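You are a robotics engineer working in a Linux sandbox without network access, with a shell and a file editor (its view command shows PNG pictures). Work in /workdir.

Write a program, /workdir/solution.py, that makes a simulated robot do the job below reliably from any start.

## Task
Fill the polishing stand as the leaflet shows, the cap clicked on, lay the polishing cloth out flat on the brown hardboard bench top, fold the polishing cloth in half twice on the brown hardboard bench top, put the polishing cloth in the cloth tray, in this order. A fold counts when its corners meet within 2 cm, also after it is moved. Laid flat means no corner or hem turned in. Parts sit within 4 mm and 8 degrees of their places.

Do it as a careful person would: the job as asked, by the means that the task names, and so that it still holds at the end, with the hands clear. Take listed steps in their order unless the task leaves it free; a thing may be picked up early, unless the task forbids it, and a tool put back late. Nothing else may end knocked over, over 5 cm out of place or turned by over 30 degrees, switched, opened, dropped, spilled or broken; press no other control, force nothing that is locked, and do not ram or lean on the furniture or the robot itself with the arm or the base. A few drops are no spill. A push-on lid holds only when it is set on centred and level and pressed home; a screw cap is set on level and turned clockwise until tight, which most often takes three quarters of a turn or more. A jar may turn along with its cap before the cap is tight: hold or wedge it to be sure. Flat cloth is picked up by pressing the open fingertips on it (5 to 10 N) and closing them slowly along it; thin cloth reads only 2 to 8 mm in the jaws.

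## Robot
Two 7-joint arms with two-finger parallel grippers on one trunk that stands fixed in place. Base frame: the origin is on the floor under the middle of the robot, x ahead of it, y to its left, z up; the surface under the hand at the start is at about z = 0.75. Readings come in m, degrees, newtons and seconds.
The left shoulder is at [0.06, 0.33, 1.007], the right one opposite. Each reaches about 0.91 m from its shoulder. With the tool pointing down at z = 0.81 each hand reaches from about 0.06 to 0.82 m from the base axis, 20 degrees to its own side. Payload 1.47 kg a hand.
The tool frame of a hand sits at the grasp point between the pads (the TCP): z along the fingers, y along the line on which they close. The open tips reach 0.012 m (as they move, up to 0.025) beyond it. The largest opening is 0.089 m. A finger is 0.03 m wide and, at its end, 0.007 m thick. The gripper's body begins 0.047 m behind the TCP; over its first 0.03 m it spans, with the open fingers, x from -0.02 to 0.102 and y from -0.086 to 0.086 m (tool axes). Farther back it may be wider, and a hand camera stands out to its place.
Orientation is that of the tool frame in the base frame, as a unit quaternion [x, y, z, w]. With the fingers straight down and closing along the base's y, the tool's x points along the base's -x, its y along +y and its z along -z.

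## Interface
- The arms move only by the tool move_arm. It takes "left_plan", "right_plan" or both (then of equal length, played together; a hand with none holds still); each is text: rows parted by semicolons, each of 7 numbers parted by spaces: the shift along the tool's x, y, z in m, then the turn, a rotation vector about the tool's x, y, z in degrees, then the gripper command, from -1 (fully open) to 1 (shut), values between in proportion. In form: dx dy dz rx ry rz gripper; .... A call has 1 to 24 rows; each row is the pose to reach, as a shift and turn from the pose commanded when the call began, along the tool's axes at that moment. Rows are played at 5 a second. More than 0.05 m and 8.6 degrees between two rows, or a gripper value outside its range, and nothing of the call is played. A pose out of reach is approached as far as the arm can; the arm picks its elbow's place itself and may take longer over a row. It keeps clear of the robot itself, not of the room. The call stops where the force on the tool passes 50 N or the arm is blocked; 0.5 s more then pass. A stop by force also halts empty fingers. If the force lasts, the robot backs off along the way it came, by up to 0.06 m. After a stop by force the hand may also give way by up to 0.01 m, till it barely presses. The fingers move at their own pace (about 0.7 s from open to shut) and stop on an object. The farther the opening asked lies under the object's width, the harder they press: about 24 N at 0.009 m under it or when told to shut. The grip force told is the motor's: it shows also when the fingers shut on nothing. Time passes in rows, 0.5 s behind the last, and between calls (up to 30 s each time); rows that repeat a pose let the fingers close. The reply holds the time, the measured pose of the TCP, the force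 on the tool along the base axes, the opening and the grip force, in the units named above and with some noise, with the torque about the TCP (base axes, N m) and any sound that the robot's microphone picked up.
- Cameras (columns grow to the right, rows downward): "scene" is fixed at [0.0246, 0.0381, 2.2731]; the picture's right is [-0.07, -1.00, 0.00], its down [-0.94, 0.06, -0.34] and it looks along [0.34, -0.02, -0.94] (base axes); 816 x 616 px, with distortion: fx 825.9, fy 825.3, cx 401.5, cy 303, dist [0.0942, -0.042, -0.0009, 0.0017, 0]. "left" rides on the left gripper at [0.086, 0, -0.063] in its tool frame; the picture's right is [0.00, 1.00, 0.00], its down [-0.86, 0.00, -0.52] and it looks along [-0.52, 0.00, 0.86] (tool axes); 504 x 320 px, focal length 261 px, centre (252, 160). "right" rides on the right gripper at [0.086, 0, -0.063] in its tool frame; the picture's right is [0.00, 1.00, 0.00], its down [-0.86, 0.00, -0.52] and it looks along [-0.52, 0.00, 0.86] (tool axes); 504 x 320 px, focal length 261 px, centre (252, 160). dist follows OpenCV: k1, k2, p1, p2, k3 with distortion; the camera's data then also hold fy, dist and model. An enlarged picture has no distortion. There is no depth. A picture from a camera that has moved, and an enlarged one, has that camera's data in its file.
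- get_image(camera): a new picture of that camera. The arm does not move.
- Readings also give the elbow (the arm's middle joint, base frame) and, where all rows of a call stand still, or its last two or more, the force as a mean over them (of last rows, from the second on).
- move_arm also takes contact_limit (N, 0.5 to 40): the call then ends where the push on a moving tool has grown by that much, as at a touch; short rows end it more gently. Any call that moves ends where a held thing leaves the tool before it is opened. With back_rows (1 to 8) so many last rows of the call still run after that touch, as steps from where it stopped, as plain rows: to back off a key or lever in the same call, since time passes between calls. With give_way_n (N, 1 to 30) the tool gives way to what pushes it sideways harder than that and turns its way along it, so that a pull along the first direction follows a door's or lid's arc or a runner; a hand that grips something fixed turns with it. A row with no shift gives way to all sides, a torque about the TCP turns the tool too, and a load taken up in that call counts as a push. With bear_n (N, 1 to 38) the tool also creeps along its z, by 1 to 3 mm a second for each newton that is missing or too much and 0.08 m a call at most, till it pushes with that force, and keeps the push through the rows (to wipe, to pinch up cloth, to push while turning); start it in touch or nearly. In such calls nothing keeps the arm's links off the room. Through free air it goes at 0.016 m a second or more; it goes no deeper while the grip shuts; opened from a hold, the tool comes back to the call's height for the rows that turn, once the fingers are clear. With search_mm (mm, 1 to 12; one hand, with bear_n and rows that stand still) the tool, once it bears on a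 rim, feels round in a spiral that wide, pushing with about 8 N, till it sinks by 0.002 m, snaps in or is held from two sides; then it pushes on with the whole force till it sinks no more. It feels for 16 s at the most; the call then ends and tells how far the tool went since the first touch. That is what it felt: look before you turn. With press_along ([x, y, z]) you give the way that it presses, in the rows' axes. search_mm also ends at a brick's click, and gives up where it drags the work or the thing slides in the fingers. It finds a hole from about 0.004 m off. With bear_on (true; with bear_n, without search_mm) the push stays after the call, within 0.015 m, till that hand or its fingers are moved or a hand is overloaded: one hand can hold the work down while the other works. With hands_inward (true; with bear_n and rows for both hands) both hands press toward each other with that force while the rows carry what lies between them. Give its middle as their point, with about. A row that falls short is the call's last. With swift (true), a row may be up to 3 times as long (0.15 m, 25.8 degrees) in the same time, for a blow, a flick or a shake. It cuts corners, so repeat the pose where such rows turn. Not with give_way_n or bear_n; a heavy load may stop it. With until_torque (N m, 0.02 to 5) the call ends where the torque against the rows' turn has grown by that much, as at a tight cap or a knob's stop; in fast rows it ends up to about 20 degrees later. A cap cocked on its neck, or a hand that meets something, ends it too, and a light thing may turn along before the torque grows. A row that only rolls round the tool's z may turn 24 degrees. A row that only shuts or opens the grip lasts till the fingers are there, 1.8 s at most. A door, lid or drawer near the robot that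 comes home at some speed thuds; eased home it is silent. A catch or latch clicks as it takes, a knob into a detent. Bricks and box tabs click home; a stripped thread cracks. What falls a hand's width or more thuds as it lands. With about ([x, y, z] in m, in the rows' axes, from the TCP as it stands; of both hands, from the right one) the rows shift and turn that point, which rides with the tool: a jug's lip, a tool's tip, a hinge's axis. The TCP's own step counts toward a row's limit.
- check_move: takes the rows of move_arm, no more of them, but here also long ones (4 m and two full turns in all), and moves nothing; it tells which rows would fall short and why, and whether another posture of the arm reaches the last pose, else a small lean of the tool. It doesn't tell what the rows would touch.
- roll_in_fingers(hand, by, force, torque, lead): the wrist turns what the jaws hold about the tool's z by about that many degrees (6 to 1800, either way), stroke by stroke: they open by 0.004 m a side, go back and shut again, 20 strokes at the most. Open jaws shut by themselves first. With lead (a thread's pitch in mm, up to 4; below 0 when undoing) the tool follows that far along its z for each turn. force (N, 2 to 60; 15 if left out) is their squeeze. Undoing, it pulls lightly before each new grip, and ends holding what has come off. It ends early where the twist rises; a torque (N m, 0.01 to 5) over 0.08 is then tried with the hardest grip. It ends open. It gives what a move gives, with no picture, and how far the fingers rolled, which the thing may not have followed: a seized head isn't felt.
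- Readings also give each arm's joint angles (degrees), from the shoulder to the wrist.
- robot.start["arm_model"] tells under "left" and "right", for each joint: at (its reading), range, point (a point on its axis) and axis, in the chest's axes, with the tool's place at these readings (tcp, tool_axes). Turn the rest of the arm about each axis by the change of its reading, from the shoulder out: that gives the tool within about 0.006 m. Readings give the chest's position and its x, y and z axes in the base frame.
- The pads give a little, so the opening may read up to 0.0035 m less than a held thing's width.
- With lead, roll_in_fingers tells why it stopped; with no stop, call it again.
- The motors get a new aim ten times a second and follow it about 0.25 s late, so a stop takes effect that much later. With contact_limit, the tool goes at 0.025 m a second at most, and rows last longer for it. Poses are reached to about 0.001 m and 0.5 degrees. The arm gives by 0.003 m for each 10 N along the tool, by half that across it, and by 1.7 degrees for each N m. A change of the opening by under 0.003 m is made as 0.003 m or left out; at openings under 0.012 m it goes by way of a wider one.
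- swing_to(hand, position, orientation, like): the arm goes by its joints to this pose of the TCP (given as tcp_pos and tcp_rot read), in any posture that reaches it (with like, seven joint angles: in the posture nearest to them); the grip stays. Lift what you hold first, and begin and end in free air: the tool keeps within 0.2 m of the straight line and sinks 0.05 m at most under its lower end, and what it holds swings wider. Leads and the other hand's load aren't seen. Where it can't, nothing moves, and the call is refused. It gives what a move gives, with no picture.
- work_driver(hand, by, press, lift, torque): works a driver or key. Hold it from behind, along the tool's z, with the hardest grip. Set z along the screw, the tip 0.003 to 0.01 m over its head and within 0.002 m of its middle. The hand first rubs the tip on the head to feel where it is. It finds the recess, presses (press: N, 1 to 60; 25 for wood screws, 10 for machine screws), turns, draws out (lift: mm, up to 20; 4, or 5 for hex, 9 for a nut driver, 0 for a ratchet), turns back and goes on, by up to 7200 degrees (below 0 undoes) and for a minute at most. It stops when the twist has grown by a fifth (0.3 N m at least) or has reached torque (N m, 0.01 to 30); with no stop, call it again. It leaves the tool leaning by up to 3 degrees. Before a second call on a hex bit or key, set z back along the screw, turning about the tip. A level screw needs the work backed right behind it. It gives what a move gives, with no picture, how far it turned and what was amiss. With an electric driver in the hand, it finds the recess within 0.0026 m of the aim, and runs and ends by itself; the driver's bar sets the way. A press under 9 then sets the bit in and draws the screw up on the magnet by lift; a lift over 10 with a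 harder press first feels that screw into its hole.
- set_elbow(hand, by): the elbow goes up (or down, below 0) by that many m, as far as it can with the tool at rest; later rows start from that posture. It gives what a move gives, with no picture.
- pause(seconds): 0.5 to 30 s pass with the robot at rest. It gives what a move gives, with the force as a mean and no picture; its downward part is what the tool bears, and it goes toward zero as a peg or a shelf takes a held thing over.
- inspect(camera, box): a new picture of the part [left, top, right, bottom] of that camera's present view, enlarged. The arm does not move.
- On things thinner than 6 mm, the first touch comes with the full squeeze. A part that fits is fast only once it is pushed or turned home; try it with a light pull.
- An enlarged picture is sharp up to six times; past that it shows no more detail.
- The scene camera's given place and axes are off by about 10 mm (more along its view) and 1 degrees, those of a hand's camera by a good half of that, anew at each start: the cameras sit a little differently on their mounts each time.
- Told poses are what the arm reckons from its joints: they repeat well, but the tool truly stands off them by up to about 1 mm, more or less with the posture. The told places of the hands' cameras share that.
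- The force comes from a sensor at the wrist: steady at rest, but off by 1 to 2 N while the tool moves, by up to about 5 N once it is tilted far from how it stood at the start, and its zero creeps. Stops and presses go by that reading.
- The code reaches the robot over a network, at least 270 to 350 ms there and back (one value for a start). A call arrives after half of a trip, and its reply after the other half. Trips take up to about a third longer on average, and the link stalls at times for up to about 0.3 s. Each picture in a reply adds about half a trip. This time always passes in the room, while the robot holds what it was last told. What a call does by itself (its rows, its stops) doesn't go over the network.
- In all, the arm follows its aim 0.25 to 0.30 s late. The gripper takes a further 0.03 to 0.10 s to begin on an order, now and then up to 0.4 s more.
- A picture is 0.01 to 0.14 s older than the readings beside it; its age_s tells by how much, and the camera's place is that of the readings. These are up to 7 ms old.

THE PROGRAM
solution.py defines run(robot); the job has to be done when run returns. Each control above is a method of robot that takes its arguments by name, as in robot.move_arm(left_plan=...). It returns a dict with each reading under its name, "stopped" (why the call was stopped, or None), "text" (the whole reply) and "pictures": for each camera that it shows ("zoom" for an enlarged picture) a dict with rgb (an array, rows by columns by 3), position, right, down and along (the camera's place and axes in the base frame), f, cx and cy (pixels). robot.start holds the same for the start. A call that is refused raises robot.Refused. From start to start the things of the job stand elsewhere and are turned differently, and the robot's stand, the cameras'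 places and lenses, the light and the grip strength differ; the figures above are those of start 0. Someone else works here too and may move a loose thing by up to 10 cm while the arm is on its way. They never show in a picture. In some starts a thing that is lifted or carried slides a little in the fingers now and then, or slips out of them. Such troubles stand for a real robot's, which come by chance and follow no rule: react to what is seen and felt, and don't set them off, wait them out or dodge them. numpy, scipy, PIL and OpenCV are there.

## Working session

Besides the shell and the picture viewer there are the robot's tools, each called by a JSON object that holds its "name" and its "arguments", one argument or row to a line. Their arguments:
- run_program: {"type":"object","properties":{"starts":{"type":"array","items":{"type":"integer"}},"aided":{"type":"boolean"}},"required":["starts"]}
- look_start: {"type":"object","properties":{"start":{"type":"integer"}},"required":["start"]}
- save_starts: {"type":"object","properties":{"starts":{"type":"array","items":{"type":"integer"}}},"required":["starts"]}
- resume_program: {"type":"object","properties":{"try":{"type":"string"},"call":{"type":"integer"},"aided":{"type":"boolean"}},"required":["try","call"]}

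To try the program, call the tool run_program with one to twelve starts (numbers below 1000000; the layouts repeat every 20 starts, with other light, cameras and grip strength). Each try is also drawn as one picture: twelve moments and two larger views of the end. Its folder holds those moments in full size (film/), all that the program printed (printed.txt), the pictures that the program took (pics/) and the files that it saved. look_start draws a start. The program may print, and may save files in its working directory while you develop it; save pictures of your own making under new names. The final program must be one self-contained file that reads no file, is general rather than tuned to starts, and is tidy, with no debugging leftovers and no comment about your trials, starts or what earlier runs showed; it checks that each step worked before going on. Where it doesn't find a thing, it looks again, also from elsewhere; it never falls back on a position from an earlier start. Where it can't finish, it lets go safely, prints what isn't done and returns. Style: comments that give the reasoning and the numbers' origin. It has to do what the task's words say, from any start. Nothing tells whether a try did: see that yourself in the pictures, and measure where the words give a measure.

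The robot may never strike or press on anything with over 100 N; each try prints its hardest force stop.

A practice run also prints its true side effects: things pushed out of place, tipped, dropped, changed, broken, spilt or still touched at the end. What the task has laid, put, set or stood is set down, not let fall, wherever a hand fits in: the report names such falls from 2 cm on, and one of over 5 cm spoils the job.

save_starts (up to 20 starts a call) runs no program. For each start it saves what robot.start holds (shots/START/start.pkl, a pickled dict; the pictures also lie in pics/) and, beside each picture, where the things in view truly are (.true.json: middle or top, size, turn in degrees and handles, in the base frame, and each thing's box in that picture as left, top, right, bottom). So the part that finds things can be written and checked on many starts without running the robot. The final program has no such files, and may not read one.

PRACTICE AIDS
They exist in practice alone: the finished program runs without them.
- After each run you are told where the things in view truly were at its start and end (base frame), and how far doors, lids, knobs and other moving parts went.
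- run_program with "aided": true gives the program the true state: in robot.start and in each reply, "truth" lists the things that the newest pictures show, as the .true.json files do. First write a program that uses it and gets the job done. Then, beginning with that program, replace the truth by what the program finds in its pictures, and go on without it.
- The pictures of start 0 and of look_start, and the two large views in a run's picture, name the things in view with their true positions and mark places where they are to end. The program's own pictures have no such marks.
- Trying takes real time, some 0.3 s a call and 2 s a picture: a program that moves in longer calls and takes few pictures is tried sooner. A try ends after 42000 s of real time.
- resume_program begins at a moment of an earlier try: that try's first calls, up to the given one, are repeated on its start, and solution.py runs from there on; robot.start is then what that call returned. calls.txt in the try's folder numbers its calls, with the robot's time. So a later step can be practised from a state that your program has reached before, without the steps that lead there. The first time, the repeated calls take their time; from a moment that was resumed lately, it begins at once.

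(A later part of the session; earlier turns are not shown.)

```bash
cd /workdir; cat src/40_kit.py; sed -n '1,/^site/p' runs/039_start3/log.txt | cut -c1-200 | head -120
```

```text
# ----------------------------------------------------------------------------
# The stand and its parts as the left hand's camera sees them
# ----------------------------------------------------------------------------

# Camera x, y, yaw and pitch for looking over the left arm's side of the bench. The
# yaws are spread widely, which is what shows up an error in the camera's mounting.
SURVEY = [(0.42, 0.10, -60, 25), (0.50, 0.20, -95, 10), (0.56, 0.20, -15, 38), (0.47, 0.38, 0, 27),
          (0.54, 0.58, 25, 38), (0.50, 0.62, 95, 10), (0.40, 0.70, 65, 28)]
SURVEY_HEIGHT = 0.42    # keeps the whole hand above the leaflet, which is 0.265 m tall
HOVER = 0.15            # the TCP over the bench when looking at a part: the tips clear the capped bottle
CAP_SEAT = 0.0775       # the cap's foot over the bottle's when it is home
LEAFLET = list(zip(BARS, POCKETS)) + [(WHEEL, xy) for xy in PEGS] + [(BOTTLE, RING), (CAP, RING)]
BOTTLE_SLOT, CAP_SLOT = 8, 9
SURE = 0.45             # a part that is where its model is rates over 0.6, a wrong pose under 0.35


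class Kit:
    """The stand and its parts as last seen. `placed` holds those that are home, by their slot in LEAFLET."""

    def __init__(self, rig, bench):
        self.rig, self.arm, self.bench = rig, rig.left, bench
        self.stand = None
        self.loose, self.placed = [], {}
        self.cloth = np.zeros((0, 3))
        self.phantoms = []                 # finds that a close look has not borne out

    @property
    def z(self):
        return self.bench.z

    @property
    def wanted(self):
        return [slot for slot in range(len(LEAFLET)) if slot not in self.placed]

    @property
    def parts(self):
        return self.loose + list(self.placed.values())

    def seat(self, slot):
        """The pose in which a part is to end."""
        if slot == CAP_SLOT:
            return self.placed[BOTTLE_SLOT].T @ frame([0, 0, CAP_SEAT])
        return self.stand.T @ frame(at(LEAFLET[slot][1], PLATE_TOP))

    def stands(self, thing):
        """Whether a part stands on the bench the right way up."""
        return thing.tilt < 1 and abs(thing.T[2, 3] - self.z) < 0.001

    def rigid(self, *without):
        """Points on the stand, the parts and the leaflet."""
        return np.concatenate([thing.cloud for thing in [self.stand] + self.parts if thing not in without]
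                              + [self.bench.leaflet])

    def obstacles(self, near, *without):
        """Points on all that the hand must not touch; if a place is given, those within 0.3 m of it."""
        points = np.concatenate([self.rigid(*without), self.cloth])
        return points if near is None else points[np.linalg.norm((points - near)[:, :2], axis=1) < 0.3]

    # The whole side of the bench

    def view_from(self, poses):
        return self.rig.views_from(self.arm, poses, self.z + HOVER + 0.01)

    def overview(self, turned):
        return self.view_from([camera_pose([x, y, self.z + SURVEY_HEIGHT], yaw + turned, pitch)
                               for x, y, yaw, pitch in SURVEY])

    def close_views(self):
        middle = self.stand.T[:3, 3] + [-0.01, 0, 0.02]
        return self.view_from([aimed_pose(middle, *how) for how in ((90, 0, 0.25), (0, 35, 0.25), (-90, 0, 0.25))])

    def calibrate(self, views):
        mount, z, agreed = fit_mount(views, BENCH_HEIGHT)
        log("calibrate", mount, z, agreed)  #D
        if agreed >= 30:
            self.arm.mount, self.bench.z = mount, z
        for view in views:
            view.correct(self.arm.mount)

    def begin(self):
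        """Calibrate the camera, measure the stand closely and find the parts."""
        self.rig.swing(self.arm, *camera_pose([*SURVEY[0][:2], self.z + SURVEY_HEIGHT], *SURVEY[0][2:]))
        for turned in (0, 15, -15):
            views = self.overview(turned)
            self.calibrate(views)
            if self.find_stand(views):
                break
        else:
            raise Trouble("the stand was not found")
        views += self.close_views()
        self.calibrate(views)
        self.find_stand(views)
        self.bench.add(views)
        self.bench.find_leaflet(views, self.stand)
        self.find_parts(views)

    def survey(self, turned):
        """Look at everything anew, after something was not as expected."""
        views, self.loose = self.overview(turned), []
        self.find_stand(views)
        self.find_parts(views + self.check_stand())

    def find_stand(self, views):
        T, rating = find_fixture(STAND, [view.without(self.placed.values()) for view in views],
                                 self.bench.chart, self.z, 1.0)
        log("stand", T[:3, 3], heading(T[:, 0]), rating)  #D
        if rating > 0.3:
            self.stand = self.stand or Thing(STAND, T)
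            self.move_stand(T)
        return rating > 0.3

    def move_stand(self, T):
        for thing in self.placed.values():
            thing.T = T @ np.linalg.inv(self.stand.T) @ thing.T
        self.stand.T = T

    def check_stand(self):
        """Look the stand over from three sides, and note which parts are in their seats."""
        views = self.close_views()
        self.find_stand(views)
        for slot, (shape, _) in enumerate(LEAFLET):
            known = self.placed.pop(slot, None)
            if slot == CAP_SLOT and BOTTLE_SLOT not in self.placed:
                break
            thing = known or Thing(shape, self.seat(slot))
            rating = self.refit(thing, views, (0.003, 0.003, 0.002, 0, 0, 0.1))
            off = np.linalg.norm(thing.T[:3, 3] - self.seat(slot)[:3, 3])
            log("  check", slot, bool(known), "%.2f off %.1f" % (rating, 1000 * off))  #D
            # A part that was felt to go home needs less proof. A seat leaves
            # 2 mm of play; the rest of the 7 allows for the measurement.
            if rating > (0.2 if known else 0.55) and off < 0.007:
                self.placed[slot] = thing
        return views

    def find_parts(self, views):
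        """List the parts that are still loose; where two explain one spot, the better fit wins."""
        chart, shapes = self.bench.chart, [LEAFLET[slot][0] for slot in self.wanted]
        beside = cv2.fillConvexPoly(self.bench.clear.copy(), chart.pixel(moved(
            self.stand.T, rectangle([0, 0], 0.065, 0.12, 0))).round().astype(np.int32), 0)
        self.loose = []
        self.choose([Thing(shape, *find) for shape in dict.fromkeys(shapes)
                     for find in find_standing(shape, views, chart, self.z, beside, 10 if shape is CAP else 7)], shapes, SURE)
        # The cloth's tips would pass for a fallen cap, and the leaflet's foot for a fallen wheel.
        cloth = largest_patch(opened(votes(views, "yellow", chart, self.z + THICKNESS) > 0.7, 3))
        free = cv2.erode(self.bench.clear, np.ones((11, 11), np.uint8))
        rest = [view.without(self.parts) for view in views]
        lacking = [shape for shape in dict.fromkeys(shapes)
                   if shapes.count(shape) > sum(thing.shape is shape for thing in self.loose)]
        self.choose([Thing(shape, *find) for shape in lacking
                     for find in find_fallen(shape, rest, chart, self.z, free * (1 - cloth * (shape is CAP)), 5)
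                     + find_standing(shape, rest, chart, self.z, beside, 3)], shapes, 0.2)
        self.find_cloth(views, beside)

    def find_cloth(self, views, within):
        """The cloth is an obstacle too: what looks yellow from most sides, level by level."""
        chart, levels = self.bench.chart, []
        for height in np.arange(0.002, 0.08, 0.006):
            yellow = opened((votes(views, "yellow", chart, self.z + height) > 0.7) * within, 3)
            levels.append(chart.points(self.z + height + 0.003)[::2, ::2][yellow[::2, ::2] > 0])
        self.cloth = np.concatenate(levels)
        for thing in self.loose:
            if thing.shape in (CAP, WHEEL):
                self.cloth = self.cloth[np.linalg.norm((self.cloth - thing.middle)[:, :2], axis=1)
                                        > thing.shape.width / 2 + 0.003]

    def choose(self, found, shapes, least):
        """Take up the best finds that are still wanted; one that has proved false before lets others go first."""
        def merit(thing):
            return thing.rating - 0.2 * sum(phantom.shape is thing.shape and math.dist(phantom.middle, thing.middle) < 0.02
                                            for phantom in self.phantoms)

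        for thing in sorted(found, key=merit, reverse=True):
            overlaps = any(np.linalg.norm((thing.middle - other.middle)[:2])
                           < 0.4 * (thing.shape.width + other.shape.width) for other in self.loose)
            surplus = sum(other.shape is thing.shape for other in self.loose) >= shapes.count(thing.shape)
            if thing.rating > least and not (overlaps or surplus):
                self.loose.append(thing)
                log("  found", thing.shape.name, thing.middle, "%.2f tilt %.0f" % (thing.rating, thing.tilt))  #D

    # Single parts

    def screened(self, view, thing):
        """The view without the parts that stand before the thing."""
        distance = np.linalg.norm(thing.middle - view.place)
        return view.without([other for other in self.parts if other is not thing
                             and np.linalg.norm(other.middle - view.place) < distance])

    def refit(self, thing, views, slack=ON_BENCH):
        """Fit the thing anew near where it was; returns how sure that is."""
        guesses = [frame([x, y, 0]) @ thing.T for x, y in ((0, 0), (0.004, 0), (-0.004, 0), (0, 0.004), (0, -0.004))]
        if thing.shape.symmetry:
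            guesses += [thing.T @ frame([0, 0, 0], turn(UP, yaw)) for yaw in (-20, 20)]
        slack = np.array(slack) * [1, 1, 1, 1, 1, bool(thing.shape.symmetry) or thing.tilt > 1]
        T, rating = best_pose(thing.shape, guesses, [self.screened(view, thing) for view in views], slack)
        log("  refit", thing.shape.name, "%.2f" % rating, T[:3, 3], (T[:3, 3] - thing.T[:3, 3]) * 1000)  #D
        if rating > 0.4:
            thing.T = T
        return rating

    def examine(self, thing):
        """Find out from close by, and from three sides, how a fallen part lies; False if it is not there."""
        points = self.obstacles(None, thing)
        poses = [aimed_pose(thing.middle, self.arm.azimuth(thing.middle) + aside, pitch, 0.24)
                 for aside, pitch in ((-80, 5), (0, 30), (80, 5))]
        views = [self.screened(view, thing) for view in self.view_from(
            [(p, R) for p, R in poses if self.arm.reaches(p, R) and clearance(hand_boxes(OPEN), p, R, points) > 0.015])]
        if not views:
            return False
        T, rating = best_pose(thing.shape, [thing.T] + [thing.upended] * (thing.shape is BOTTLE), views, ANYHOW)
        if rating < 0.7:
            chart, tilts = Chart(thing.middle[:2] - 0.12, thing.middle[:2] + 0.12, 0.002), (90, 45, 15, 0)
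            near = np.linalg.norm(chart.points(thing.middle[2]) - thing.middle, axis=-1) < 0.03
            fits = find_fallen(thing.shape, views, chart, self.z, near, 1, tilts)
            fits.append(best_pose(thing.shape, fallen_poses(thing.shape, thing.middle, tilts), views, ANYHOW))
            other, better = max(fits, key=lambda fit: fit[1])
            T, rating = (other, better) if better > rating + 0.03 else (T, rating)
        if rating < 0.35:
            self.phantoms.append(copy.copy(thing))
        thing.T = T
        log("  examined", thing.shape.name, thing.middle, "%.2f tilt %.0f" % (rating, thing.tilt))  #D
        if thing.tilt < 8 and abs(T[2, 3] - self.z) < 0.004:
            thing.T = frame(at(T[:3, 3], self.z), turn(UP, heading(T[:, 0])))
        return rating >= 0.35

    def gapes(self, cap, view):
        """Whether a cap shows its hollow: a ring of edge inside its top, which is otherwise plain."""
        points, tangents = polyline(moved(cap.T, circle([0, 0], 0.009, CAP.height)), 0.002)
        strength = find_edges(view, points, tangents, 0.0008)[2]
        log("  gapes", np.percentile(strength, [25, 50, 75]))  #D
        return np.median(strength) > 8

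    def sight_seat(self, view, slot):
        """Measure the stand again, as feeling for a seat may have pushed it; for the cap, the bottle."""
        base = self.placed[BOTTLE_SLOT] if slot == CAP_SLOT else self.stand
        view = view if slot == CAP_SLOT else view.without(self.placed.values())
        guesses = [frame([x, y, 0]) @ base.T for x, y in ((0, 0), (0.004, 0), (-0.004, 0), (0, 0.004), (0, -0.004))]
        T, rating = best_pose(base.shape, guesses, [view], (0.002, 0.002, 0, 0, 0, 0.01), (0.003, 0.0015, 0.001))
        log("  base %.2f" % rating, (T[:3, 3] - base.T[:3, 3]) * 1000, heading(T[:, 0]))  #D
        if rating > 0.3 and slot == CAP_SLOT:
            base.T = T
        elif rating > 0.3:
            self.move_stand(T)
calibrate [-0.0028  0.0012  0.0061  0.0022 -0.0014  0.0087] 0.7486059091818612 111
stand [0.5343 0.446  0.7486] 0.029205196797617138 0.9059659408152061
calibrate [-0.0035  0.0013  0.0057  0.0021  0.0001  0.0086] 0.7498087832406947 129
stand [0.5344 0.4457 0.7498] 0.0266727935033502 0.8898738368621226
leaflet [0.632 0.292 0.668 0.716]
  found green bar [0.5044 0.6218 0.7798] 0.95 tilt 0
  found felt wheel [0.3118 0.3811 0.7598] 0.92 tilt 0
  found felt wheel [0.4332 0.5706 0.7598] 0.91 tilt 0
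  found cap [0.4013 0.4789 0.7583] 0.91 tilt 0
  found blue bar [0.4252 0.4203 0.7798] 0.91 tilt 0
  found felt wheel [0.3019 0.6372 0.7598] 0.89 tilt 0
  found white bar [0.3704 0.1952 0.7798] 0.87 tilt 0
  found felt wheel [0.4385 0.2311 0.7598] 0.85 tilt 0
  found bottle [0.3396 0.5621 0.7883] 0.82 tilt 0
  found brown bar [0.376  0.3187 0.7798] 0.80 tilt 0
  cloth gap 11
== draw cloth [0.4   0.152] -45
   landed l h 7.4 F 4
   pinch l w 3.7
SURVEY t=94
stand [0.534  0.446  0.7498] 0.03906877097904105 0.886161692000636
stand [0.5344 0.4459 0.7498] -0.018768868290959598 0.8770539444694181
  refit brown bar 0.00 [0.5614 0.5362 0.76  ] [-5.0615  0.3471  2.1922]
  check 0 False 0.00 off 0.0
  refit white bar 0.02 [0.5659 0.4952 0.7537] [-0.5395  1.3437 -4.0673]
  check 1 False 0.02 off 0.0
  refit green bar 0.00 [0.565  0.4513 0.752 ] [-1.3983 -0.5592 -5.8114]
  check 2 False 0.00 off 0.0
  refit blue bar 0.00 [0.5656 0.4097 0.7531] [-0.8255 -0.1721 -4.6723]
  check 3 False 0.00 off 0.0
  refit felt wheel 0.09 [0.4936 0.527  0.7563] [-6.8524  0.1004 -1.491 ]
  check 4 False 0.09 off 0.0
  refit felt wheel 0.09 [0.4945 0.4748 0.7594] [-5.9298  1.8957  1.5796]
  check 5 False 0.09 off 0.0
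  refit felt wheel 0.11 [0.5001 0.4197 0.7578] [-0.2581  0.7844 -0.0075]
  check 6 False 0.11 off 0.0
  refit felt wheel 0.10 [0.4937 0.3672 0.7597] [-6.6534  2.2967  1.8762]
  check 7 False 0.10 off 0.0
  refit bottle 0.00 [0.5643 0.3608 0.7579] [-0.0447 -1.101   0.0498]
  check 8 False 0.00 off 0.0
  found green bar [0.5043 0.622  0.7798] 0.94 tilt 0
  found cap [0.4012 0.4791 0.7583] 0.93 tilt 0
  found white bar [0.3711 0.2023 0.7798] 0.92 tilt 0
  found felt wheel [0.433  0.5707 0.7598] 0.91 tilt 0
  found felt wheel [0.3117 0.381  0.7598] 0.91 tilt 0
  found blue bar [0.4252 0.4205 0.7798] 0.90 tilt 0
  found felt wheel [0.4379 0.2316 0.7598] 0.90 tilt 0
  found bottle [0.3394 0.562  0.7883] 0.84 tilt 0
  found brown bar [0.3762 0.3187 0.7798] 0.79 tilt 0
  found felt wheel [0.3018 0.6373 0.7598] 0.73 tilt 0
  TRUTH survey [('d bar', [0.377, 0.318, 0.78], 0), ('d bar', [0.372, 0.201, 0.78], 0), ('d bar', [0.505, 0.621, 0.78], 0), ('d bar', [0.426, 0.42, 0.78], 0), ('wheel', [0.303, 0.637, 0.76], 0), ('whe
== brown bar 0 162.6
  refit brown bar 0.77 [0.3761 0.3186 0.7498] [-0.0858 -0.0599  0.    ]
  refit brown bar 0.87 [0.3763 0.3188 0.7498] [0.1578 0.1655 0.    ]
  down [ 0.227  -0.0943  0.5903]
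  held 0.0248 [-0.7 -0.3 -0.2]
  hold 0.78 [-0.0457 -0.7711  0.    ] 1.1284774712690244e-17
  bow (np.float64(0.9879167772397498), 0)
  carried None 0.0248 [0.5658 0.5354 0.8492]
  hold 0.80 [-0.5275  0.0112  0.1864] -0.9225102517132265
  base 0.65 [0.0957 0.1575 0.    ] -0.0817282382399186
  inserted over 0.0000 [-0.5 -0.4 -0.5] True
  refit brown bar 0.77 [0.5685 0.5367 0.7607] [1.902  0.6945 2.8862]
== white bar 1 189.8
  refit white bar 0.99 [0.3716 0.2022 0.7498] [ 0.4692 -0.0947  0.    ]
  refit white bar 0.81 [0.3713 0.202  0.7498] [-0.299  -0.2759  0.    ]
  down [-0.0823  0.0271 -0.7097]
  held 0.0248 [-0.4 -0.4 -0.6]
  hold 0.63 [ 1.6087 -0.4589 -0.    ] 5.792328824431166e-18
  bow (np.float64(1.0491261767794582), 0.06)
  carried None 0.0255 [0.5664 0.4923 0.8416]
  hold 0.61 [ 0.4715 -1.2962 11.68  ] 0.851868736049722
  base 0.17 [-1.3711 -2.5298  0.    ] 0.16040051243997247
  inserted over 0.0095 [-1.2 -0.1 -0.5] True
  searched None None [-0.1184 -0.2213  8.0956] [ 0.  -1.3  7. ]
  hold 0.71 [-0.5185  0.1751 -0.0886] -0.9201835689184521
  base 0.19 [4.0518 1.6723 0.    ] 0.04079069552097205
  inserted over 0.0087 [-0.5 -0.5 -0.5] True
  searched None None [6.8575 0.9196 8.0126] [-0.4  2.   5.8]
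  hold 0.73 [ 0.0663 -0.0073  4.4173] 0.13619500802487872
  base 0.17 [ 4.8223 -0.4429  0.    ] 0.15339085845829276
  inserted over 0.0036 [-0.5 -0.4 -0.4] True
  refit white bar 0.94 [0.5672 0.4891 0.7587] [ 0.6076 -4.9061  0.8754]
== green bar 2 267.3
  refit green bar 0.93 [0.5044 0.6223 0.7498] [0.1135 0.2701 0.    ]
  refit green bar 0.91 [0.5045 0.6224 0.7498] [0.1152 0.1364 0.    ]
  down [ 0.2834 -0.1346  0.7903]
  held 0.0248 [-0.7 -0.3 -0.6]
  hold 0.79 [ 0.3955 -0.5365  0.    ] -1.948272107562419e-18
  bow (np.float64(0.6767849150088461), 0)
  carried None 0.0248 [0.5663 0.4517 0.8481]
  hold 0.75 [0.1173 0.1585 0.7556] 0.2527765709473533
  base 0.17 [ 0.1334 -3.1224  0.    ] -0.21421698903402817
  inserted over -0.0006 [-0.4 -0.2 -0.6] True
  refit green bar 0.93 [0.5663 0.4527 0.7582] [-0.1601  0.7378  0.4154]
== blue bar 3 299.7
  refit blue bar 0.94 [0.4281 0.4218 0.7498] [2.8999 1.2392 0.    ]
  refit blue bar 0.91 [0.4279 0.4219 0.7498] [-0.2676  0.1623  0.    ]
  down [0.6432 0.0754 0.1903]
  held 0.0248 [-0.8 -0.5 -0.4]
  hold 0.83 [ 0.1312 -0.5629  0.    ] 2.805986228228702e-18
  bow (np.float64(0.5433986409956147), 0)
  carried None 0.0248 [0.5674 0.4102 0.8482]
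  hold 0.85 [-0.3266  0.1277  0.0183] -0.490876577857693
  base 0.16 [-1.2361  6.6467  0.    ] -0.1745290036794064
  inserted over 0.0217 [-0.4 -0.8 -0.5] True
  searched stopped in row 3 (left hand): it sank and bears again, or is held from two sides; the commanded pose is now the measured one None [-5.3706  0.6232 -0.1201] [-0.5 -1.   0.3]
  refit blue bar 0.89 [0.5595 0.4106 0.7581] [-6.9428  0.5929  0.3284]
== felt wheel 4 339.1
  refit felt wheel 0.95 [0.4333 0.5705 0.7498] [ 0.2734 -0.1569  0.    ]
  refit felt wheel 0.95 [0.4334 0.5706 0.7498] [0.1046 0.0368 0.    ]
  down [-0.2153 -0.1605  0.1761]
  held 0.0340 [-0.5 -0.6 -0.6]
  hold 0.68 [ 1.2298 -0.2695  0.    ] -9.339989252431908e-18
  bow (np.float64(0.3057179347532951), 0)
  carried None 0.034 [0.4993 0.5256 0.83  ]
  hold 0.82 [-0.0328 -0.3376 -0.2487] -0.380606331780744
  base 0.16 [0.7364 4.6091 0.    ] 0.22562659412754713
  inserted over -0.0034 [-0.5 -0.9 -0.8] True
  refit felt wheel 0.92 [0.5015 0.5288 0.7552] [ 0.9123  1.6764 -2.5781]
```

```bash
cd /workdir; F='^  found|^  refit .* 0\.[0-2][0-9] |^  check [0-9] False|^  bow|^  down|TRUTH|^calib'; sed -n '1,/^site/p' runs/039_start3/log.txt | tail -n +121 | grep -vE "$F" | cut -c1-150 | head -110; head -c 1500 runs/039_start3/printed.txt
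```

```text
== felt wheel 5 366.8
  refit felt wheel 0.97 [0.3118 0.3814 0.7498] [0.121  0.3752 0.    ]
  refit felt wheel 0.85 [0.3122 0.3812 0.7498] [ 0.4104 -0.1648  0.    ]
  held 0.0340 [-0.5 -0.8 -0.4]
  hold 0.71 [ 0.9966 -0.371   0.    ] 6.8824431215906375e-18
  carried None 0.034 [0.4999 0.4727 0.8305]
  hold 0.76 [-0.0444 -0.2708 -0.0013] -0.41326199176451456
  base 0.22 [-1.1271 -3.4291  0.    ] 0.2386279375725027
  inserted over 0.0000 [-0.8 -1.  -0.5] True
  refit felt wheel 0.84 [0.4997 0.4739 0.7573] [-0.8366  0.8332 -0.4833]
== felt wheel 6 394.1
  refit felt wheel 0.90 [0.438  0.2307 0.7498] [ 0.0792 -0.8441  0.    ]
  refit felt wheel 0.85 [0.4381 0.231  0.7498] [0.0527 0.2901 0.    ]
  held 0.0340 [-0.7 -0.6 -0.6]
  hold 0.79 [ 0.458  -0.4414 -0.    ] 2.5864366894372842e-17
  carried None 0.034 [0.4998 0.4191 0.8293]
  hold 0.74 [-0.0378 -0.1909 -0.2786] -0.35869385668236964
  base 0.26 [-0.8452 -3.7543  0.    ] -0.09780598782811133
  inserted over 0.0003 [-0.7 -0.7 -0.4] True
  refit felt wheel 0.85 [0.4973 0.42   0.7579] [-3.1279  0.9155  0.0514]
== felt wheel 7 423.8
  refit felt wheel 0.93 [0.302  0.6372 0.7498] [ 0.1999 -0.0718  0.    ]
  refit felt wheel 0.94 [0.3021 0.6371 0.7498] [ 0.1435 -0.134   0.    ]
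  held 0.0336 [-0.8 -0.5 -0.8]
  hold 0.84 [ 0.559  -0.3881  0.    ] -3.7278685237367434e-17
  carried None 0.0336 [0.5009 0.3644 0.8306]
  hold 0.88 [-0.0325 -0.1521 -0.2913] -0.3399682196217683
  base 0.30 [-0.6618  3.1175  0.    ] -0.18992933275734056
  inserted over 0.0003 [-0.8 -0.6 -0.5] True
  refit felt wheel 0.85 [0.4993 0.3657 0.7584] [-1.0766  0.6078  0.5753]
== bottle 8 456.7
  refit bottle 0.71 [0.3393 0.562  0.7498] [-0.0727 -0.0246  0.    ]
  refit bottle 0.70 [0.3393 0.5621 0.7498] [-0.023   0.0585  0.    ]
  held 0.0384 [-1.1 -0.4 -0.6]
  hold 0.82 [ 1.1864 -0.4817  0.    ] -3.1273934934282144e-17
  carried None 0.0384 [0.5652 0.362  0.8528]
  hold 0.85 [-0.171   0.1486 -0.0914] -0.2258503456891161
  base 0.17 [ 1.2413 -3.8032 -0.    ] 0.39446392476597913
  inserted over 0.0221 [-0.8 -0.3 -0.5] True
  searched None None [-0.1678 -1.5814 22.2939] [ 0.3 -0.7  5.8]
  hold 0.82 [ 0.0089 -0.1033 -0.5547] 0.013506857746012003
  base 0.20 [3.9116 0.5216 0.    ] 0.30176007924284776
  inserted over 0.0224 [-0.5 -0.3 -0.8] True
  searched None None [ 6.4395 -1.7354 22.4486] [-0.7  1.9  5.7]
  hold 0.82 [-0.0163 -0.0551 -0.2661] -0.02064351573348243
  base 0.17 [4.29   0.4509 0.    ] 0.2466548049990593
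  inserted over 0.0227 [-0.5 -0.3 -0.8] True
  searched None None [ 6.9934 -1.6052 22.5148] [-0.5  1.2  5.8]
  carried None 0.0384 [0.5605 0.2595 0.8229]
SURVEY t=558
stand [0.57   0.444  0.7498] 170.0 0.0
stand [0.572  0.444  0.7498] 170.0 0.0
  check 0 True 0.03 off 3.5
  refit white bar 0.80 [0.5676 0.4884 0.7579] [ 0.3948 -0.6436 -0.7788]
  check 1 True 0.80 off 5.6
  refit green bar 0.89 [0.5668 0.4524 0.7576] [ 0.5131 -0.3321 -0.6669]
  check 2 True 0.89 off 0.6
  refit blue bar 0.83 [0.5605 0.4105 0.7576] [ 0.9975 -0.0664 -0.5686]
  check 3 True 0.83 off 6.0
  refit felt wheel 0.89 [0.4999 0.5274 0.7511] [-1.6132 -1.3351 -4.1754]
  check 4 True 0.89 off 6.8
  refit felt wheel 0.74 [0.4969 0.4741 0.7541] [-2.7846  0.1676 -3.2387]
  check 5 True 0.74 off 5.3
  refit felt wheel 0.71 [0.4925 0.4203 0.7543] [-4.808  0.286 -3.581]
  check 6 True 0.71 off 8.8
  refit felt wheel 0.86 [0.5    0.3657 0.7583] [ 0.7302  0.019  -0.0343]
  check 7 True 0.86 off 0.9
  cloth gap 109
== right felt wheel 595.6
  examined felt wheel [0.4946 0.4203 0.7647] 0.91 tilt 17
  refit felt wheel 0.98 [0.4975 0.42   0.7551] [-0.0173  0.0425  0.    ]
  held 0.0331 [-1.4  0.1  0. ]
  righting room 0.0036 pitch -15
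  carried None 0.0331 [0.3983 0.4012 0.8011]
== brown bar 0 664.2
  refit brown bar 0.48 [0.6211 0.5256 0.7498] [-0.1319 -6.0931  0.    ]
  refit brown bar 0.39 [0.6209 0.5259 0.7498] [-0.193   0.2783  0.    ]
SURVEY t=681
stand [0.57   0.442  0.7498] 170.0 0.0
stand [0.572  0.444  0.7498] 170.0 0.0
  refit white bar 0.81 [0.5677 0.4887 0.758 ] [0.1559 0.2634 0.091 ]
  check 1 True 0.81 off 5.4
  refit green bar 0.88 [0.5669 0.4527 0.7577] [0.0271 0.2537 0.1187]
  check 2 True 0.88 off 0.8
  refit blue bar 0.84 [0.5605 0.4107 0.7575] [ 0.0298  0.195  -0.0341]
  check 3 True 0.84 off 6.0
  refit felt wheel 0.87 [0.4999 0.5276 0.7511] [0.0281 0.1283 0.0251]
  check 4 True 0.87 off 6.8
  refit felt wheel 0.76 [0.4967 0.4743 0.7538] [-0.2316  0.2441 -0.2413]
  check 5 True 0.76 off 5.7
  refit felt wheel 0.87 [0.5    0.3659 0.7584] [0.0242 0.148  0.0336]
  check 7 True 0.87 off 1.0
  cloth gap 109
== felt wheel 6 719.2
  refit felt wheel 0.95 [0.4007 0.4014 0.7498] [-0.1993 -0.0613  0.    ]
  refit felt wheel 0.94 [0.4012 0.4014 0.7498] [ 0.5399 -0.0057  0.    ]
  held 0.0340 [-0.7 -0.1 -0.7]
  hold 0.71 [ 0.9122 -0.4964 -0.    ] -1.4157098108894384e-18
  carried None 0.034 [0.5004 0.4181 0.8301]
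  hold 0.88 [-0.0215 -0.1012 -0.1376] -0.31447230857592195
  base 0.23 [2.0871 4.0846 0.    ] 0.4413152095318075
  inserted over 0.0004 [-0.7 -0.1 -0.3] True
  refit felt wheel 0.79 [0.4982 0.4207 0.7587] [-2.2697  1.6558  0.9136]
== bottle 8 774.3
  refit bottle 0.76 [0.5598 0.2605 0.7498] [-0.7526 -0.116   0.    ]
  refit bottle 0.75 [0.5599 0.2603 0.7498] [ 0.183  -0.1278  0.    ]
  held 0.0384 [-0.5 -0.1 -0.3]
  hold 0.80 [ 1.5496 -0.5583 -0.    ] -7.136432835466273e-18
  carried None 0.0384 [0.5648 0.361  0.8528]
  hold 0.86 [ 0.0058  0.1276 -0.4357] 0.006273440938622189
```

View /workdir/runs/039_start3/film.png

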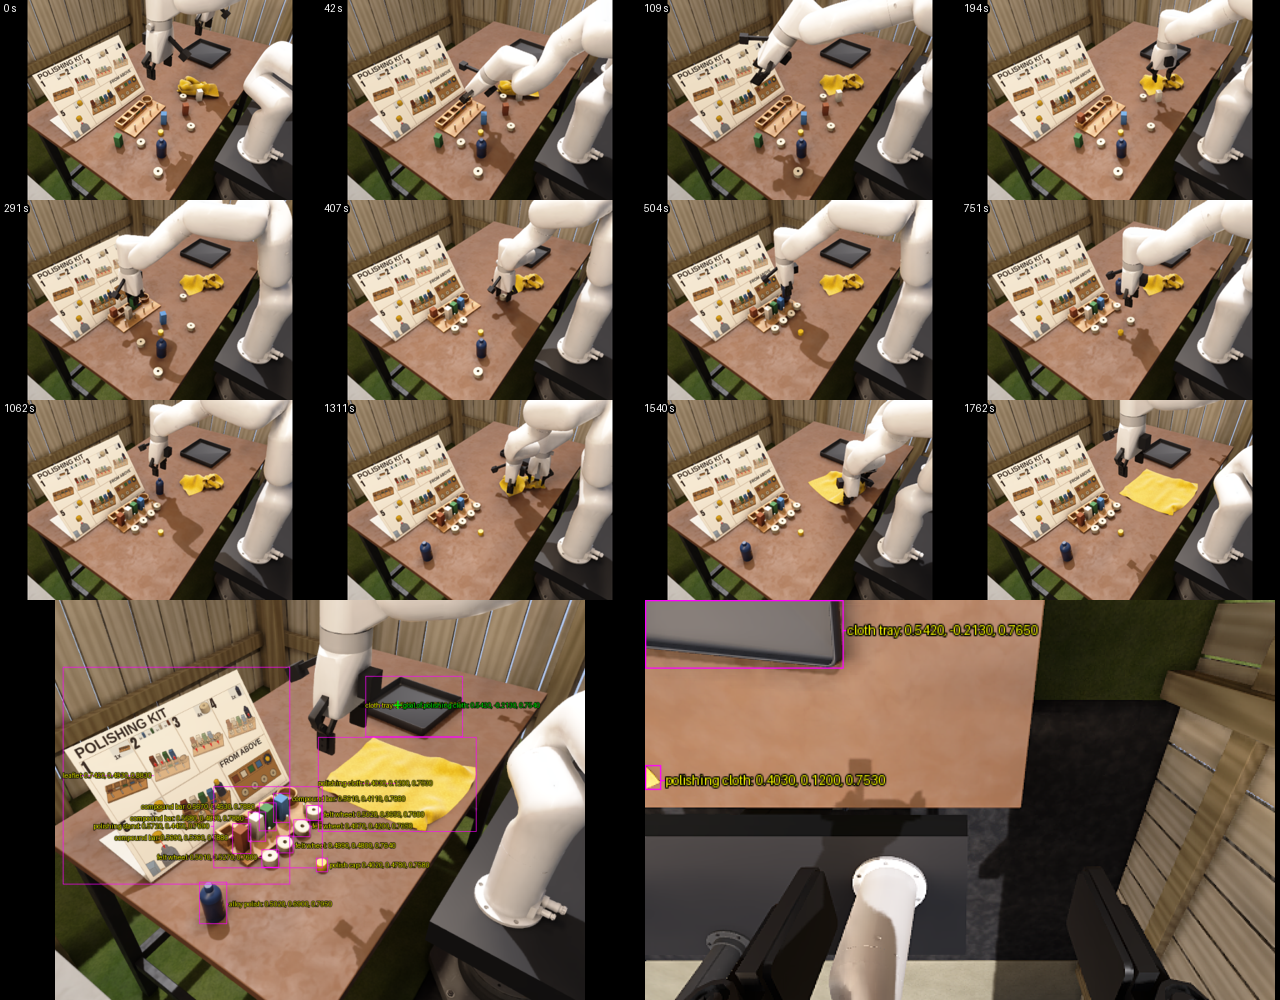

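```bash
cd /workdir; cat src/30_shapes.py; grep -h "^  base" runs/039_*/log.txt runs/03[0-8]_*/log.txt runs/018_*/log.txt| awk '{printf "%.1f\n",$2}' | sort | uniq -c; grep -h "^  hold" runs/0[123]*/log.txt | tr -d '[]' | awk '$5>3{print $5}' | sort -n | tr '\n' ' '
```

```text
# ----------------------------------------------------------------------------
# The rigid things, and how they are found
# ----------------------------------------------------------------------------


class Shape:
    """A thing's model about the middle of its foot.

    solids: convex point clouds whose outlines are looked for. marks: level
    outlines on top of it. symmetry: the turn in degrees that changes nothing.
    """

    def __init__(self, name, colour, solids, marks, symmetry):
        self.name, self.colour, self.solids, self.marks, self.symmetry = name, colour, solids, marks, symmetry
        self.points = np.concatenate(solids)
        self.height = self.points[:, 2].max()
        self.width = 2 * self.points[:, 1].max()
        self.waist = UP * solids[0][:, 2].max() / 2        # the middle of its body
        # In the shade white takes on the tint of the bench or the cloth beside it.
        self.shades = [colour, "shaded white"] if colour == "white" else [colour]

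    @cached_property
    def cloud(self):
        """Points about 4 mm apart on the thing's surface, to keep the hand clear of."""
        clouds = [self.points] + [mark - [0, 0, drop] for mark in self.marks
                                  for drop in np.arange(0, mark[0, 2], 0.008)]
        for solid in self.solids:
            steps = [np.linspace(low, high, math.ceil((high - low) / 0.004) + 1)
                     for low, high in zip(solid.min(axis=0), solid.max(axis=0))]
            grid = np.stack(np.meshgrid(*steps), -1).reshape(-1, 3)
            faces = spatial.ConvexHull(solid).equations
            depth = -(grid @ faces[:, :3].T + faces[:, 3]).max(axis=1)
            clouds.append(grid[(depth > -0.001) & (depth < 0.002)])
        return np.concatenate(clouds)

    def edges(self, view, T):
        """Points and directions, in the thing's own frame, of the edges that the view shows."""
        spacing = max(0.003, self.width / 40)
        hulls = [cv2.convexHull(view.project(moved(T, s)).astype(np.float32), returnPoints=False)[:, 0]
                 for s in self.solids]
        outlines = [view.project(moved(T, s[hull])).astype(np.float32) for s, hull in zip(self.solids, hulls)]
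        edges = []
        for k, (solid, hull) in enumerate(zip(self.solids, hulls)):
            points, tangents = polyline(solid[hull], spacing)
            keep = [all(cv2.pointPolygonTest(other, (float(u), float(v)), True) < -1
                        for j, other in enumerate(outlines) if j != k)
                    for u, v in view.project(moved(T, points))]
            edges.append((points[keep], tangents[keep]))
        eye = moved(np.linalg.inv(T), view.place)
        edges += [polyline(mark, spacing) for mark in self.marks if eye[2] > mark[0, 2] + 0.01]
        points, tangents = join(edges)
        seen = view.sees(moved(T, points))
        return points[seen], tangents[seen]

    def silhouette(self, view, T):
        image = np.zeros(view.rgb.shape[:2], np.float32)
        for solid in self.solids:
            view.fill(image, moved(T, solid), 1.0)
        return image


class Thing:
    """A shape, where it was last seen, and how sure that find was."""

    def __init__(self, shape, T, rating=1.0):
        self.shape, self.T, self.rating = shape, T, rating

    @property
    def middle(self):
        return moved(self.T, self.shape.waist)

    @property
    def cloud(self):
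        return moved(self.T, self.shape.cloud)

    @property
    def tilt(self):
        return math.degrees(math.acos(np.clip(self.T[2, 2], -1, 1)))

    @property
    def upended(self):
        """The pose that has foot and top changed over."""
        return self.T @ frame(2 * self.shape.waist, turn([1, 0, 0], 180))


def lathe(*profile, xy=(0.0, 0.0)):
    """A round solid from pairs of radius and height."""
    return np.concatenate([circle(xy, radius, z) for radius, z in profile])


def bar(colour):
    return Shape(colour + " bar", colour, [box_corners([-0.0123, -0.0123, 0.0], [0.0123, 0.0123, 0.06])],
                 [rectangle([0, 0], 0.0121, 0.0121, 0.06)], 90)


# Sizes in m, triangulated from calibrated hand camera pictures.
BARS = [bar(colour) for colour in ("brown", "white", "green", "blue")]     # the leaflet's order
WHEEL = Shape("felt wheel", "white", [lathe((0.0152, 0.0), (0.017, 0.002), (0.017, 0.018), (0.0152, 0.02))],
              [circle([0, 0], 0.004, 0.02, 12)], 0)
BOTTLE = Shape("bottle", "navy", [lathe((0.0195, 0.002), (0.0195, 0.063), (0.017, 0.070), (0.011, 0.077)),
                                  lathe((0.0087, 0.078), (0.0087, 0.091))], [], 0)
CAP = Shape("cap", "yellow", [lathe((0.012, 0.0), (0.012, 0.017))], [], 0)

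# The stand's own frame has the pockets behind (+x), the ring on the right (-y).
PLATE_TOP, BLOCK_TOP, RING_TOP, PEG_TOP = 0.008, 0.030, 0.032, 0.038
POCKETS = [(0.032, y) for y in (0.090, 0.048, 0.006, -0.036)]               # in the order of BARS
PEGS = [(-0.034, y) for y in (0.081, 0.027, -0.027, -0.081)]
RING = (0.030, -0.084)
STAND = Shape("stand", "wood",
              [box_corners([-0.0595, -0.1145, 0.002], [0.0595, 0.1145, 0.0075]),
               box_corners([0.011, -0.057, PLATE_TOP], [0.053, 0.111, BLOCK_TOP]),
               lathe((0.0245, PLATE_TOP), (0.0245, RING_TOP), xy=RING)],
              [rectangle([0.032, 0.027], 0.021, 0.084, BLOCK_TOP), circle(RING, 0.0245, RING_TOP)]
              + [rectangle(xy, 0.0145, 0.0145, BLOCK_TOP) for xy in POCKETS]
              + [circle(xy, 0.0026, PEG_TOP - 0.001, 12) for xy in PEGS], 360)
TRAY_FLOOR = 0.004
TRAY_HALF, TRAY_TOP = 0.115, 0.030
TRAY = Shape("tray", "grey", [np.concatenate([lathe((0.008, 0.002), (0.008, TRAY_TOP), xy=xy) for xy in
                                              rectangle([0, 0], TRAY_HALF - 0.008, TRAY_HALF - 0.008, 0)])], [], 90)


def fit_pose(shape, T, views, slack, reaches=(0.004, 0.002, 0.001), axes=None):
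    """Refine a thing's pose until its model's edges lie on the pictures'.

    `slack` tells how far it may shift (m) along and turn (radians) about each
    of `axes`, the base's by default. Returns the pose and the share of the
    model's edge that is found where it should be.
    """
    slack = np.asarray(slack, float)
    free = slack > 0
    axes = np.eye(3) if axes is None else axes
    pivot = moved(T, shape.waist)

    def pose(x):
        step = np.zeros(6)
        step[free] = x * slack[free]
        R = Rotation.from_rotvec(axes @ step[3:]).as_matrix()
        return frame(pivot + axes @ step[:3] - R @ pivot, R) @ T

    def misfit(x, found):
        now = pose(x)
        return np.concatenate([((view.project(moved(now, points)) - pixels) * across).sum(axis=1)
                               for view, points, pixels, across, _ in found])

    x = np.zeros(free.sum())
    for reach in reaches:
        found, now = [], pose(x)
        for view in views:
            points, tangents = shape.edges(view, now)
            if len(points) > 5:
                found.append((view, points, *find_edges(view, moved(now, points), tangents @ now[:3, :3].T, reach)))
        if not found:
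            return T, 0.0
        # Steps of colour under 12 grey levels are grain; from 36 on they count in full.
        weight = np.clip((np.concatenate([entry[4] for entry in found]) - 12) / 24, 0, 1)
        pixel = np.mean([view.f / np.linalg.norm(view.place - pivot) for view, *_ in found])
        scale = max(0.6, 0.4 * reach * pixel)
        for _ in range(4):
            error = misfit(x, found)
            J = np.array([(misfit(x + 1e-3 * e, found) - error) / 1e-3 for e in np.eye(len(x))]).T
            w = weight / (scale ** 2 + error ** 2)
            x = x - np.linalg.solve(J.T @ (J * w[:, None]) + np.eye(len(x)), J.T @ (w * error) + x)
    return pose(x), float(np.mean(weight * (np.abs(misfit(x, found)) < max(1.0, 0.0008 * pixel))))


ON_BENCH = (0.01, 0.01, 0, 0, 0, 0.3)       # slack of a thing that rests on a level top
ANYHOW = (0.01, 0.01, 0.01, 0.3, 0.3, 0.3)  # and of one that has fallen on other things


def colour_match(shape, T, views):
    """How much of the thing's outline has its colour, less how much of the strip round it has."""
    matches = []
    for view in views:
        body = shape.silhouette(view, T)
        core = cv2.erode(body, np.ones((3, 3), np.uint8)) * view.clear > 0
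        strip = (cv2.dilate(body, np.ones((11, 11), np.uint8)) - cv2.dilate(body, np.ones((5, 5), np.uint8)))
        if core.sum() > min(0.5 * body.sum(), 4000) > 10:
            matches.append([mask[core].mean() - mask[strip > 0].mean() for mask in map(view.mask, shape.shades)])
    return float(np.mean(matches, axis=0).max()) if matches else 0.0


def votes(views, colour, chart, z):
    """For each cell at height z, the share of the views that show the colour there."""
    points = chart.points(z)
    seen = sum(view.sample(view.clear, points) for view in views)
    return sum(view.sample(view.mask(colour) * view.clear, points) for view in views) / np.maximum(seen, 1.5)


def peaks(score, chart, least, apart, count):
    """The best places of a chart, at least `apart` from each other."""
    score, places = score.copy(), []
    while len(places) < count and score.max() > least:
        i, j = np.unravel_index(score.argmax(), score.shape)
        places.append(chart.place([j, i]))
        cv2.circle(score, (int(j), int(i)), round(apart / chart.cell), -1.0, -1)
    return places


def disc_mean(image, chart, outer, inner=0.0):
    n = math.ceil(outer / chart.cell)
    radius = np.hypot(*np.mgrid[-n:n + 1, -n:n + 1]) * chart.cell
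    kernel = ((radius <= outer) & (radius >= inner)).astype(np.float32)
    return cv2.filter2D(image, -1, kernel / kernel.sum())


def best_pose(shape, guesses, views, slack=ON_BENCH, reaches=(0.004, 0.002, 0.001), axes=None):
    """The best fit from several first guesses, rated by edges and colour alike."""
    fits = [fit_pose(shape, T, views, slack, reaches, axes) for T in guesses]
    T, edges = max(fits, key=lambda fit: fit[1])
    return T, math.sqrt(edges * max(colour_match(shape, T, views), 0.0))


def nearest_views(views, point, count=3):
    showing = [view for view in views if view.sees(np.asarray(point), 12)]
    return sorted(showing, key=lambda view: np.linalg.norm(view.place - point))[:count]


def find_standing(shape, views, chart, z, within, count):
    """Poses and ratings of upright parts: columns of the colour with none round their tops."""
    top = min(shape.height - 0.003, 0.06)
    radius, scores, found = shape.width / 2, [], []
    for shade in shape.shades:
        levels = [votes(views, shade, chart, z + h) for h in (0.35 * top, top)]
        scores.append(disc_mean(np.minimum(*levels), chart, 0.8 * radius)
                      - disc_mean(levels[1], chart, 1.4 * radius + 0.008, 1.4 * radius + 0.002))
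    for xy in peaks(np.max(scores, axis=0) * within, chart, 0.15, shape.width, count):
        yaws = range(0, shape.symmetry, 22) if shape.symmetry else [0]
        found.append(best_pose(shape, [frame(at(xy, z), turn(UP, yaw)) for yaw in yaws],
                               nearest_views(views, at(xy, z + top))))
    return found


def fallen_poses(shape, middle, tilts):
    """First guesses for a part that lies or leans about a middle; only the bottle's ends differ."""
    return [frame(middle, turn(UP, yaw) @ turn([0, 1, 0], tilt)) @ frame(-shape.waist)
            for tilt in tilts for yaw in range(0, 180 if tilt == 90 and shape is not BOTTLE else 360,
                                               20 if tilt == 90 else 60 if tilt else 360)]


def find_fallen(shape, views, chart, z, within, count, tilts=(90, 25)):
    """Poses and ratings of parts that lie on the bench or on other things: lone spots of the colour."""
    heights = min(shape.width, shape.height) / 2 + np.arange(0.002, 0.062, 0.007)
    reach = math.hypot(shape.width, shape.height) / 2
    levels = [votes(views, shade, chart, z + height) for shade in shape.shades for height in heights]
    scores = [disc_mean(level, chart, 0.4 * shape.width) - disc_mean(level, chart, reach + 0.008, reach) for level in levels]
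    found = []
    for xy in peaks(np.max(scores, axis=0) * within, chart, 0.3, reach, count):
        # A tall spot scores at several heights; its middle is at the middle one.
        column = np.array([chart.lookup(score, xy[None])[0] for score in scores])
        middles = [at(xy, z + np.tile(heights, len(shape.shades))[column > 0.9 * column.max()].mean())]
        # A long one scores all along, so the middle of its whole patch is tried as well.
        labels = ndimage.label(levels[column.argmax()] > 0.7)[0]
        patch = labels == labels[tuple(chart.pixel(xy)[::-1].round().astype(int))]
        centre = chart.points(middles[0][2])[patch].mean(axis=0)
        middles += [centre] * (0.004 < math.dist(centre, middles[0]) < reach)
        found.append(max((best_pose(shape, fallen_poses(shape, middle, tilts), nearest_views(views, middle, 4), ANYHOW)
                          for middle in middles), key=lambda fit: fit[1]))
    return found


def find_fixture(shape, views, chart, z, within):
    """Pose and rating of the stand or the tray: a rectangle of its colour on the bench."""
    colour = votes(views, shape.colour, chart, z + 0.015) * within
    half = shape.points[:, :2].max(axis=0)
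    n = math.ceil((np.linalg.norm(half) + 0.02) / chart.cell)
    offsets = np.stack(np.mgrid[-n:n + 1, -n:n + 1], -1) * chart.cell
    options = []
    for yaw in range(0, min(shape.symmetry, 180), 5):
        beyond = (np.abs(offsets @ turn(UP, yaw)[:2, :2]) - half).max(axis=-1)
        inside, around = beyond < 0, (beyond > 0.004) & (beyond < 0.02)
        score = cv2.filter2D(colour, -1, (inside / inside.sum() - 0.5 * around / around.sum()).astype(np.float32),
                             borderType=cv2.BORDER_CONSTANT)
        options.append((score.max(), yaw, peaks(score, chart, -1.0, 0.1, 1)[0]))
    _, yaw, xy = max(options, key=lambda option: option[0])
    guesses = [frame(at(xy, z), turn(UP, yaw + flip)) for flip in ((0, 180) if shape.symmetry > 180 else (0,))]
    return best_pose(shape, guesses, nearest_views(views, at(xy, z), 4), reaches=(0.01, 0.005, 0.002, 0.001))
     19 0.2
      2 0.3
      2 0.5
      6 0.6
     61 0.7
    141 0.8
     14 0.9
3.1249 3.2738 3.3266 3.7954 3.9062 3.9172 4.0316 4.0917 4.104 4.2438 4.4173 4.5733 4.6492 4.974 11.1988 11.68 
```

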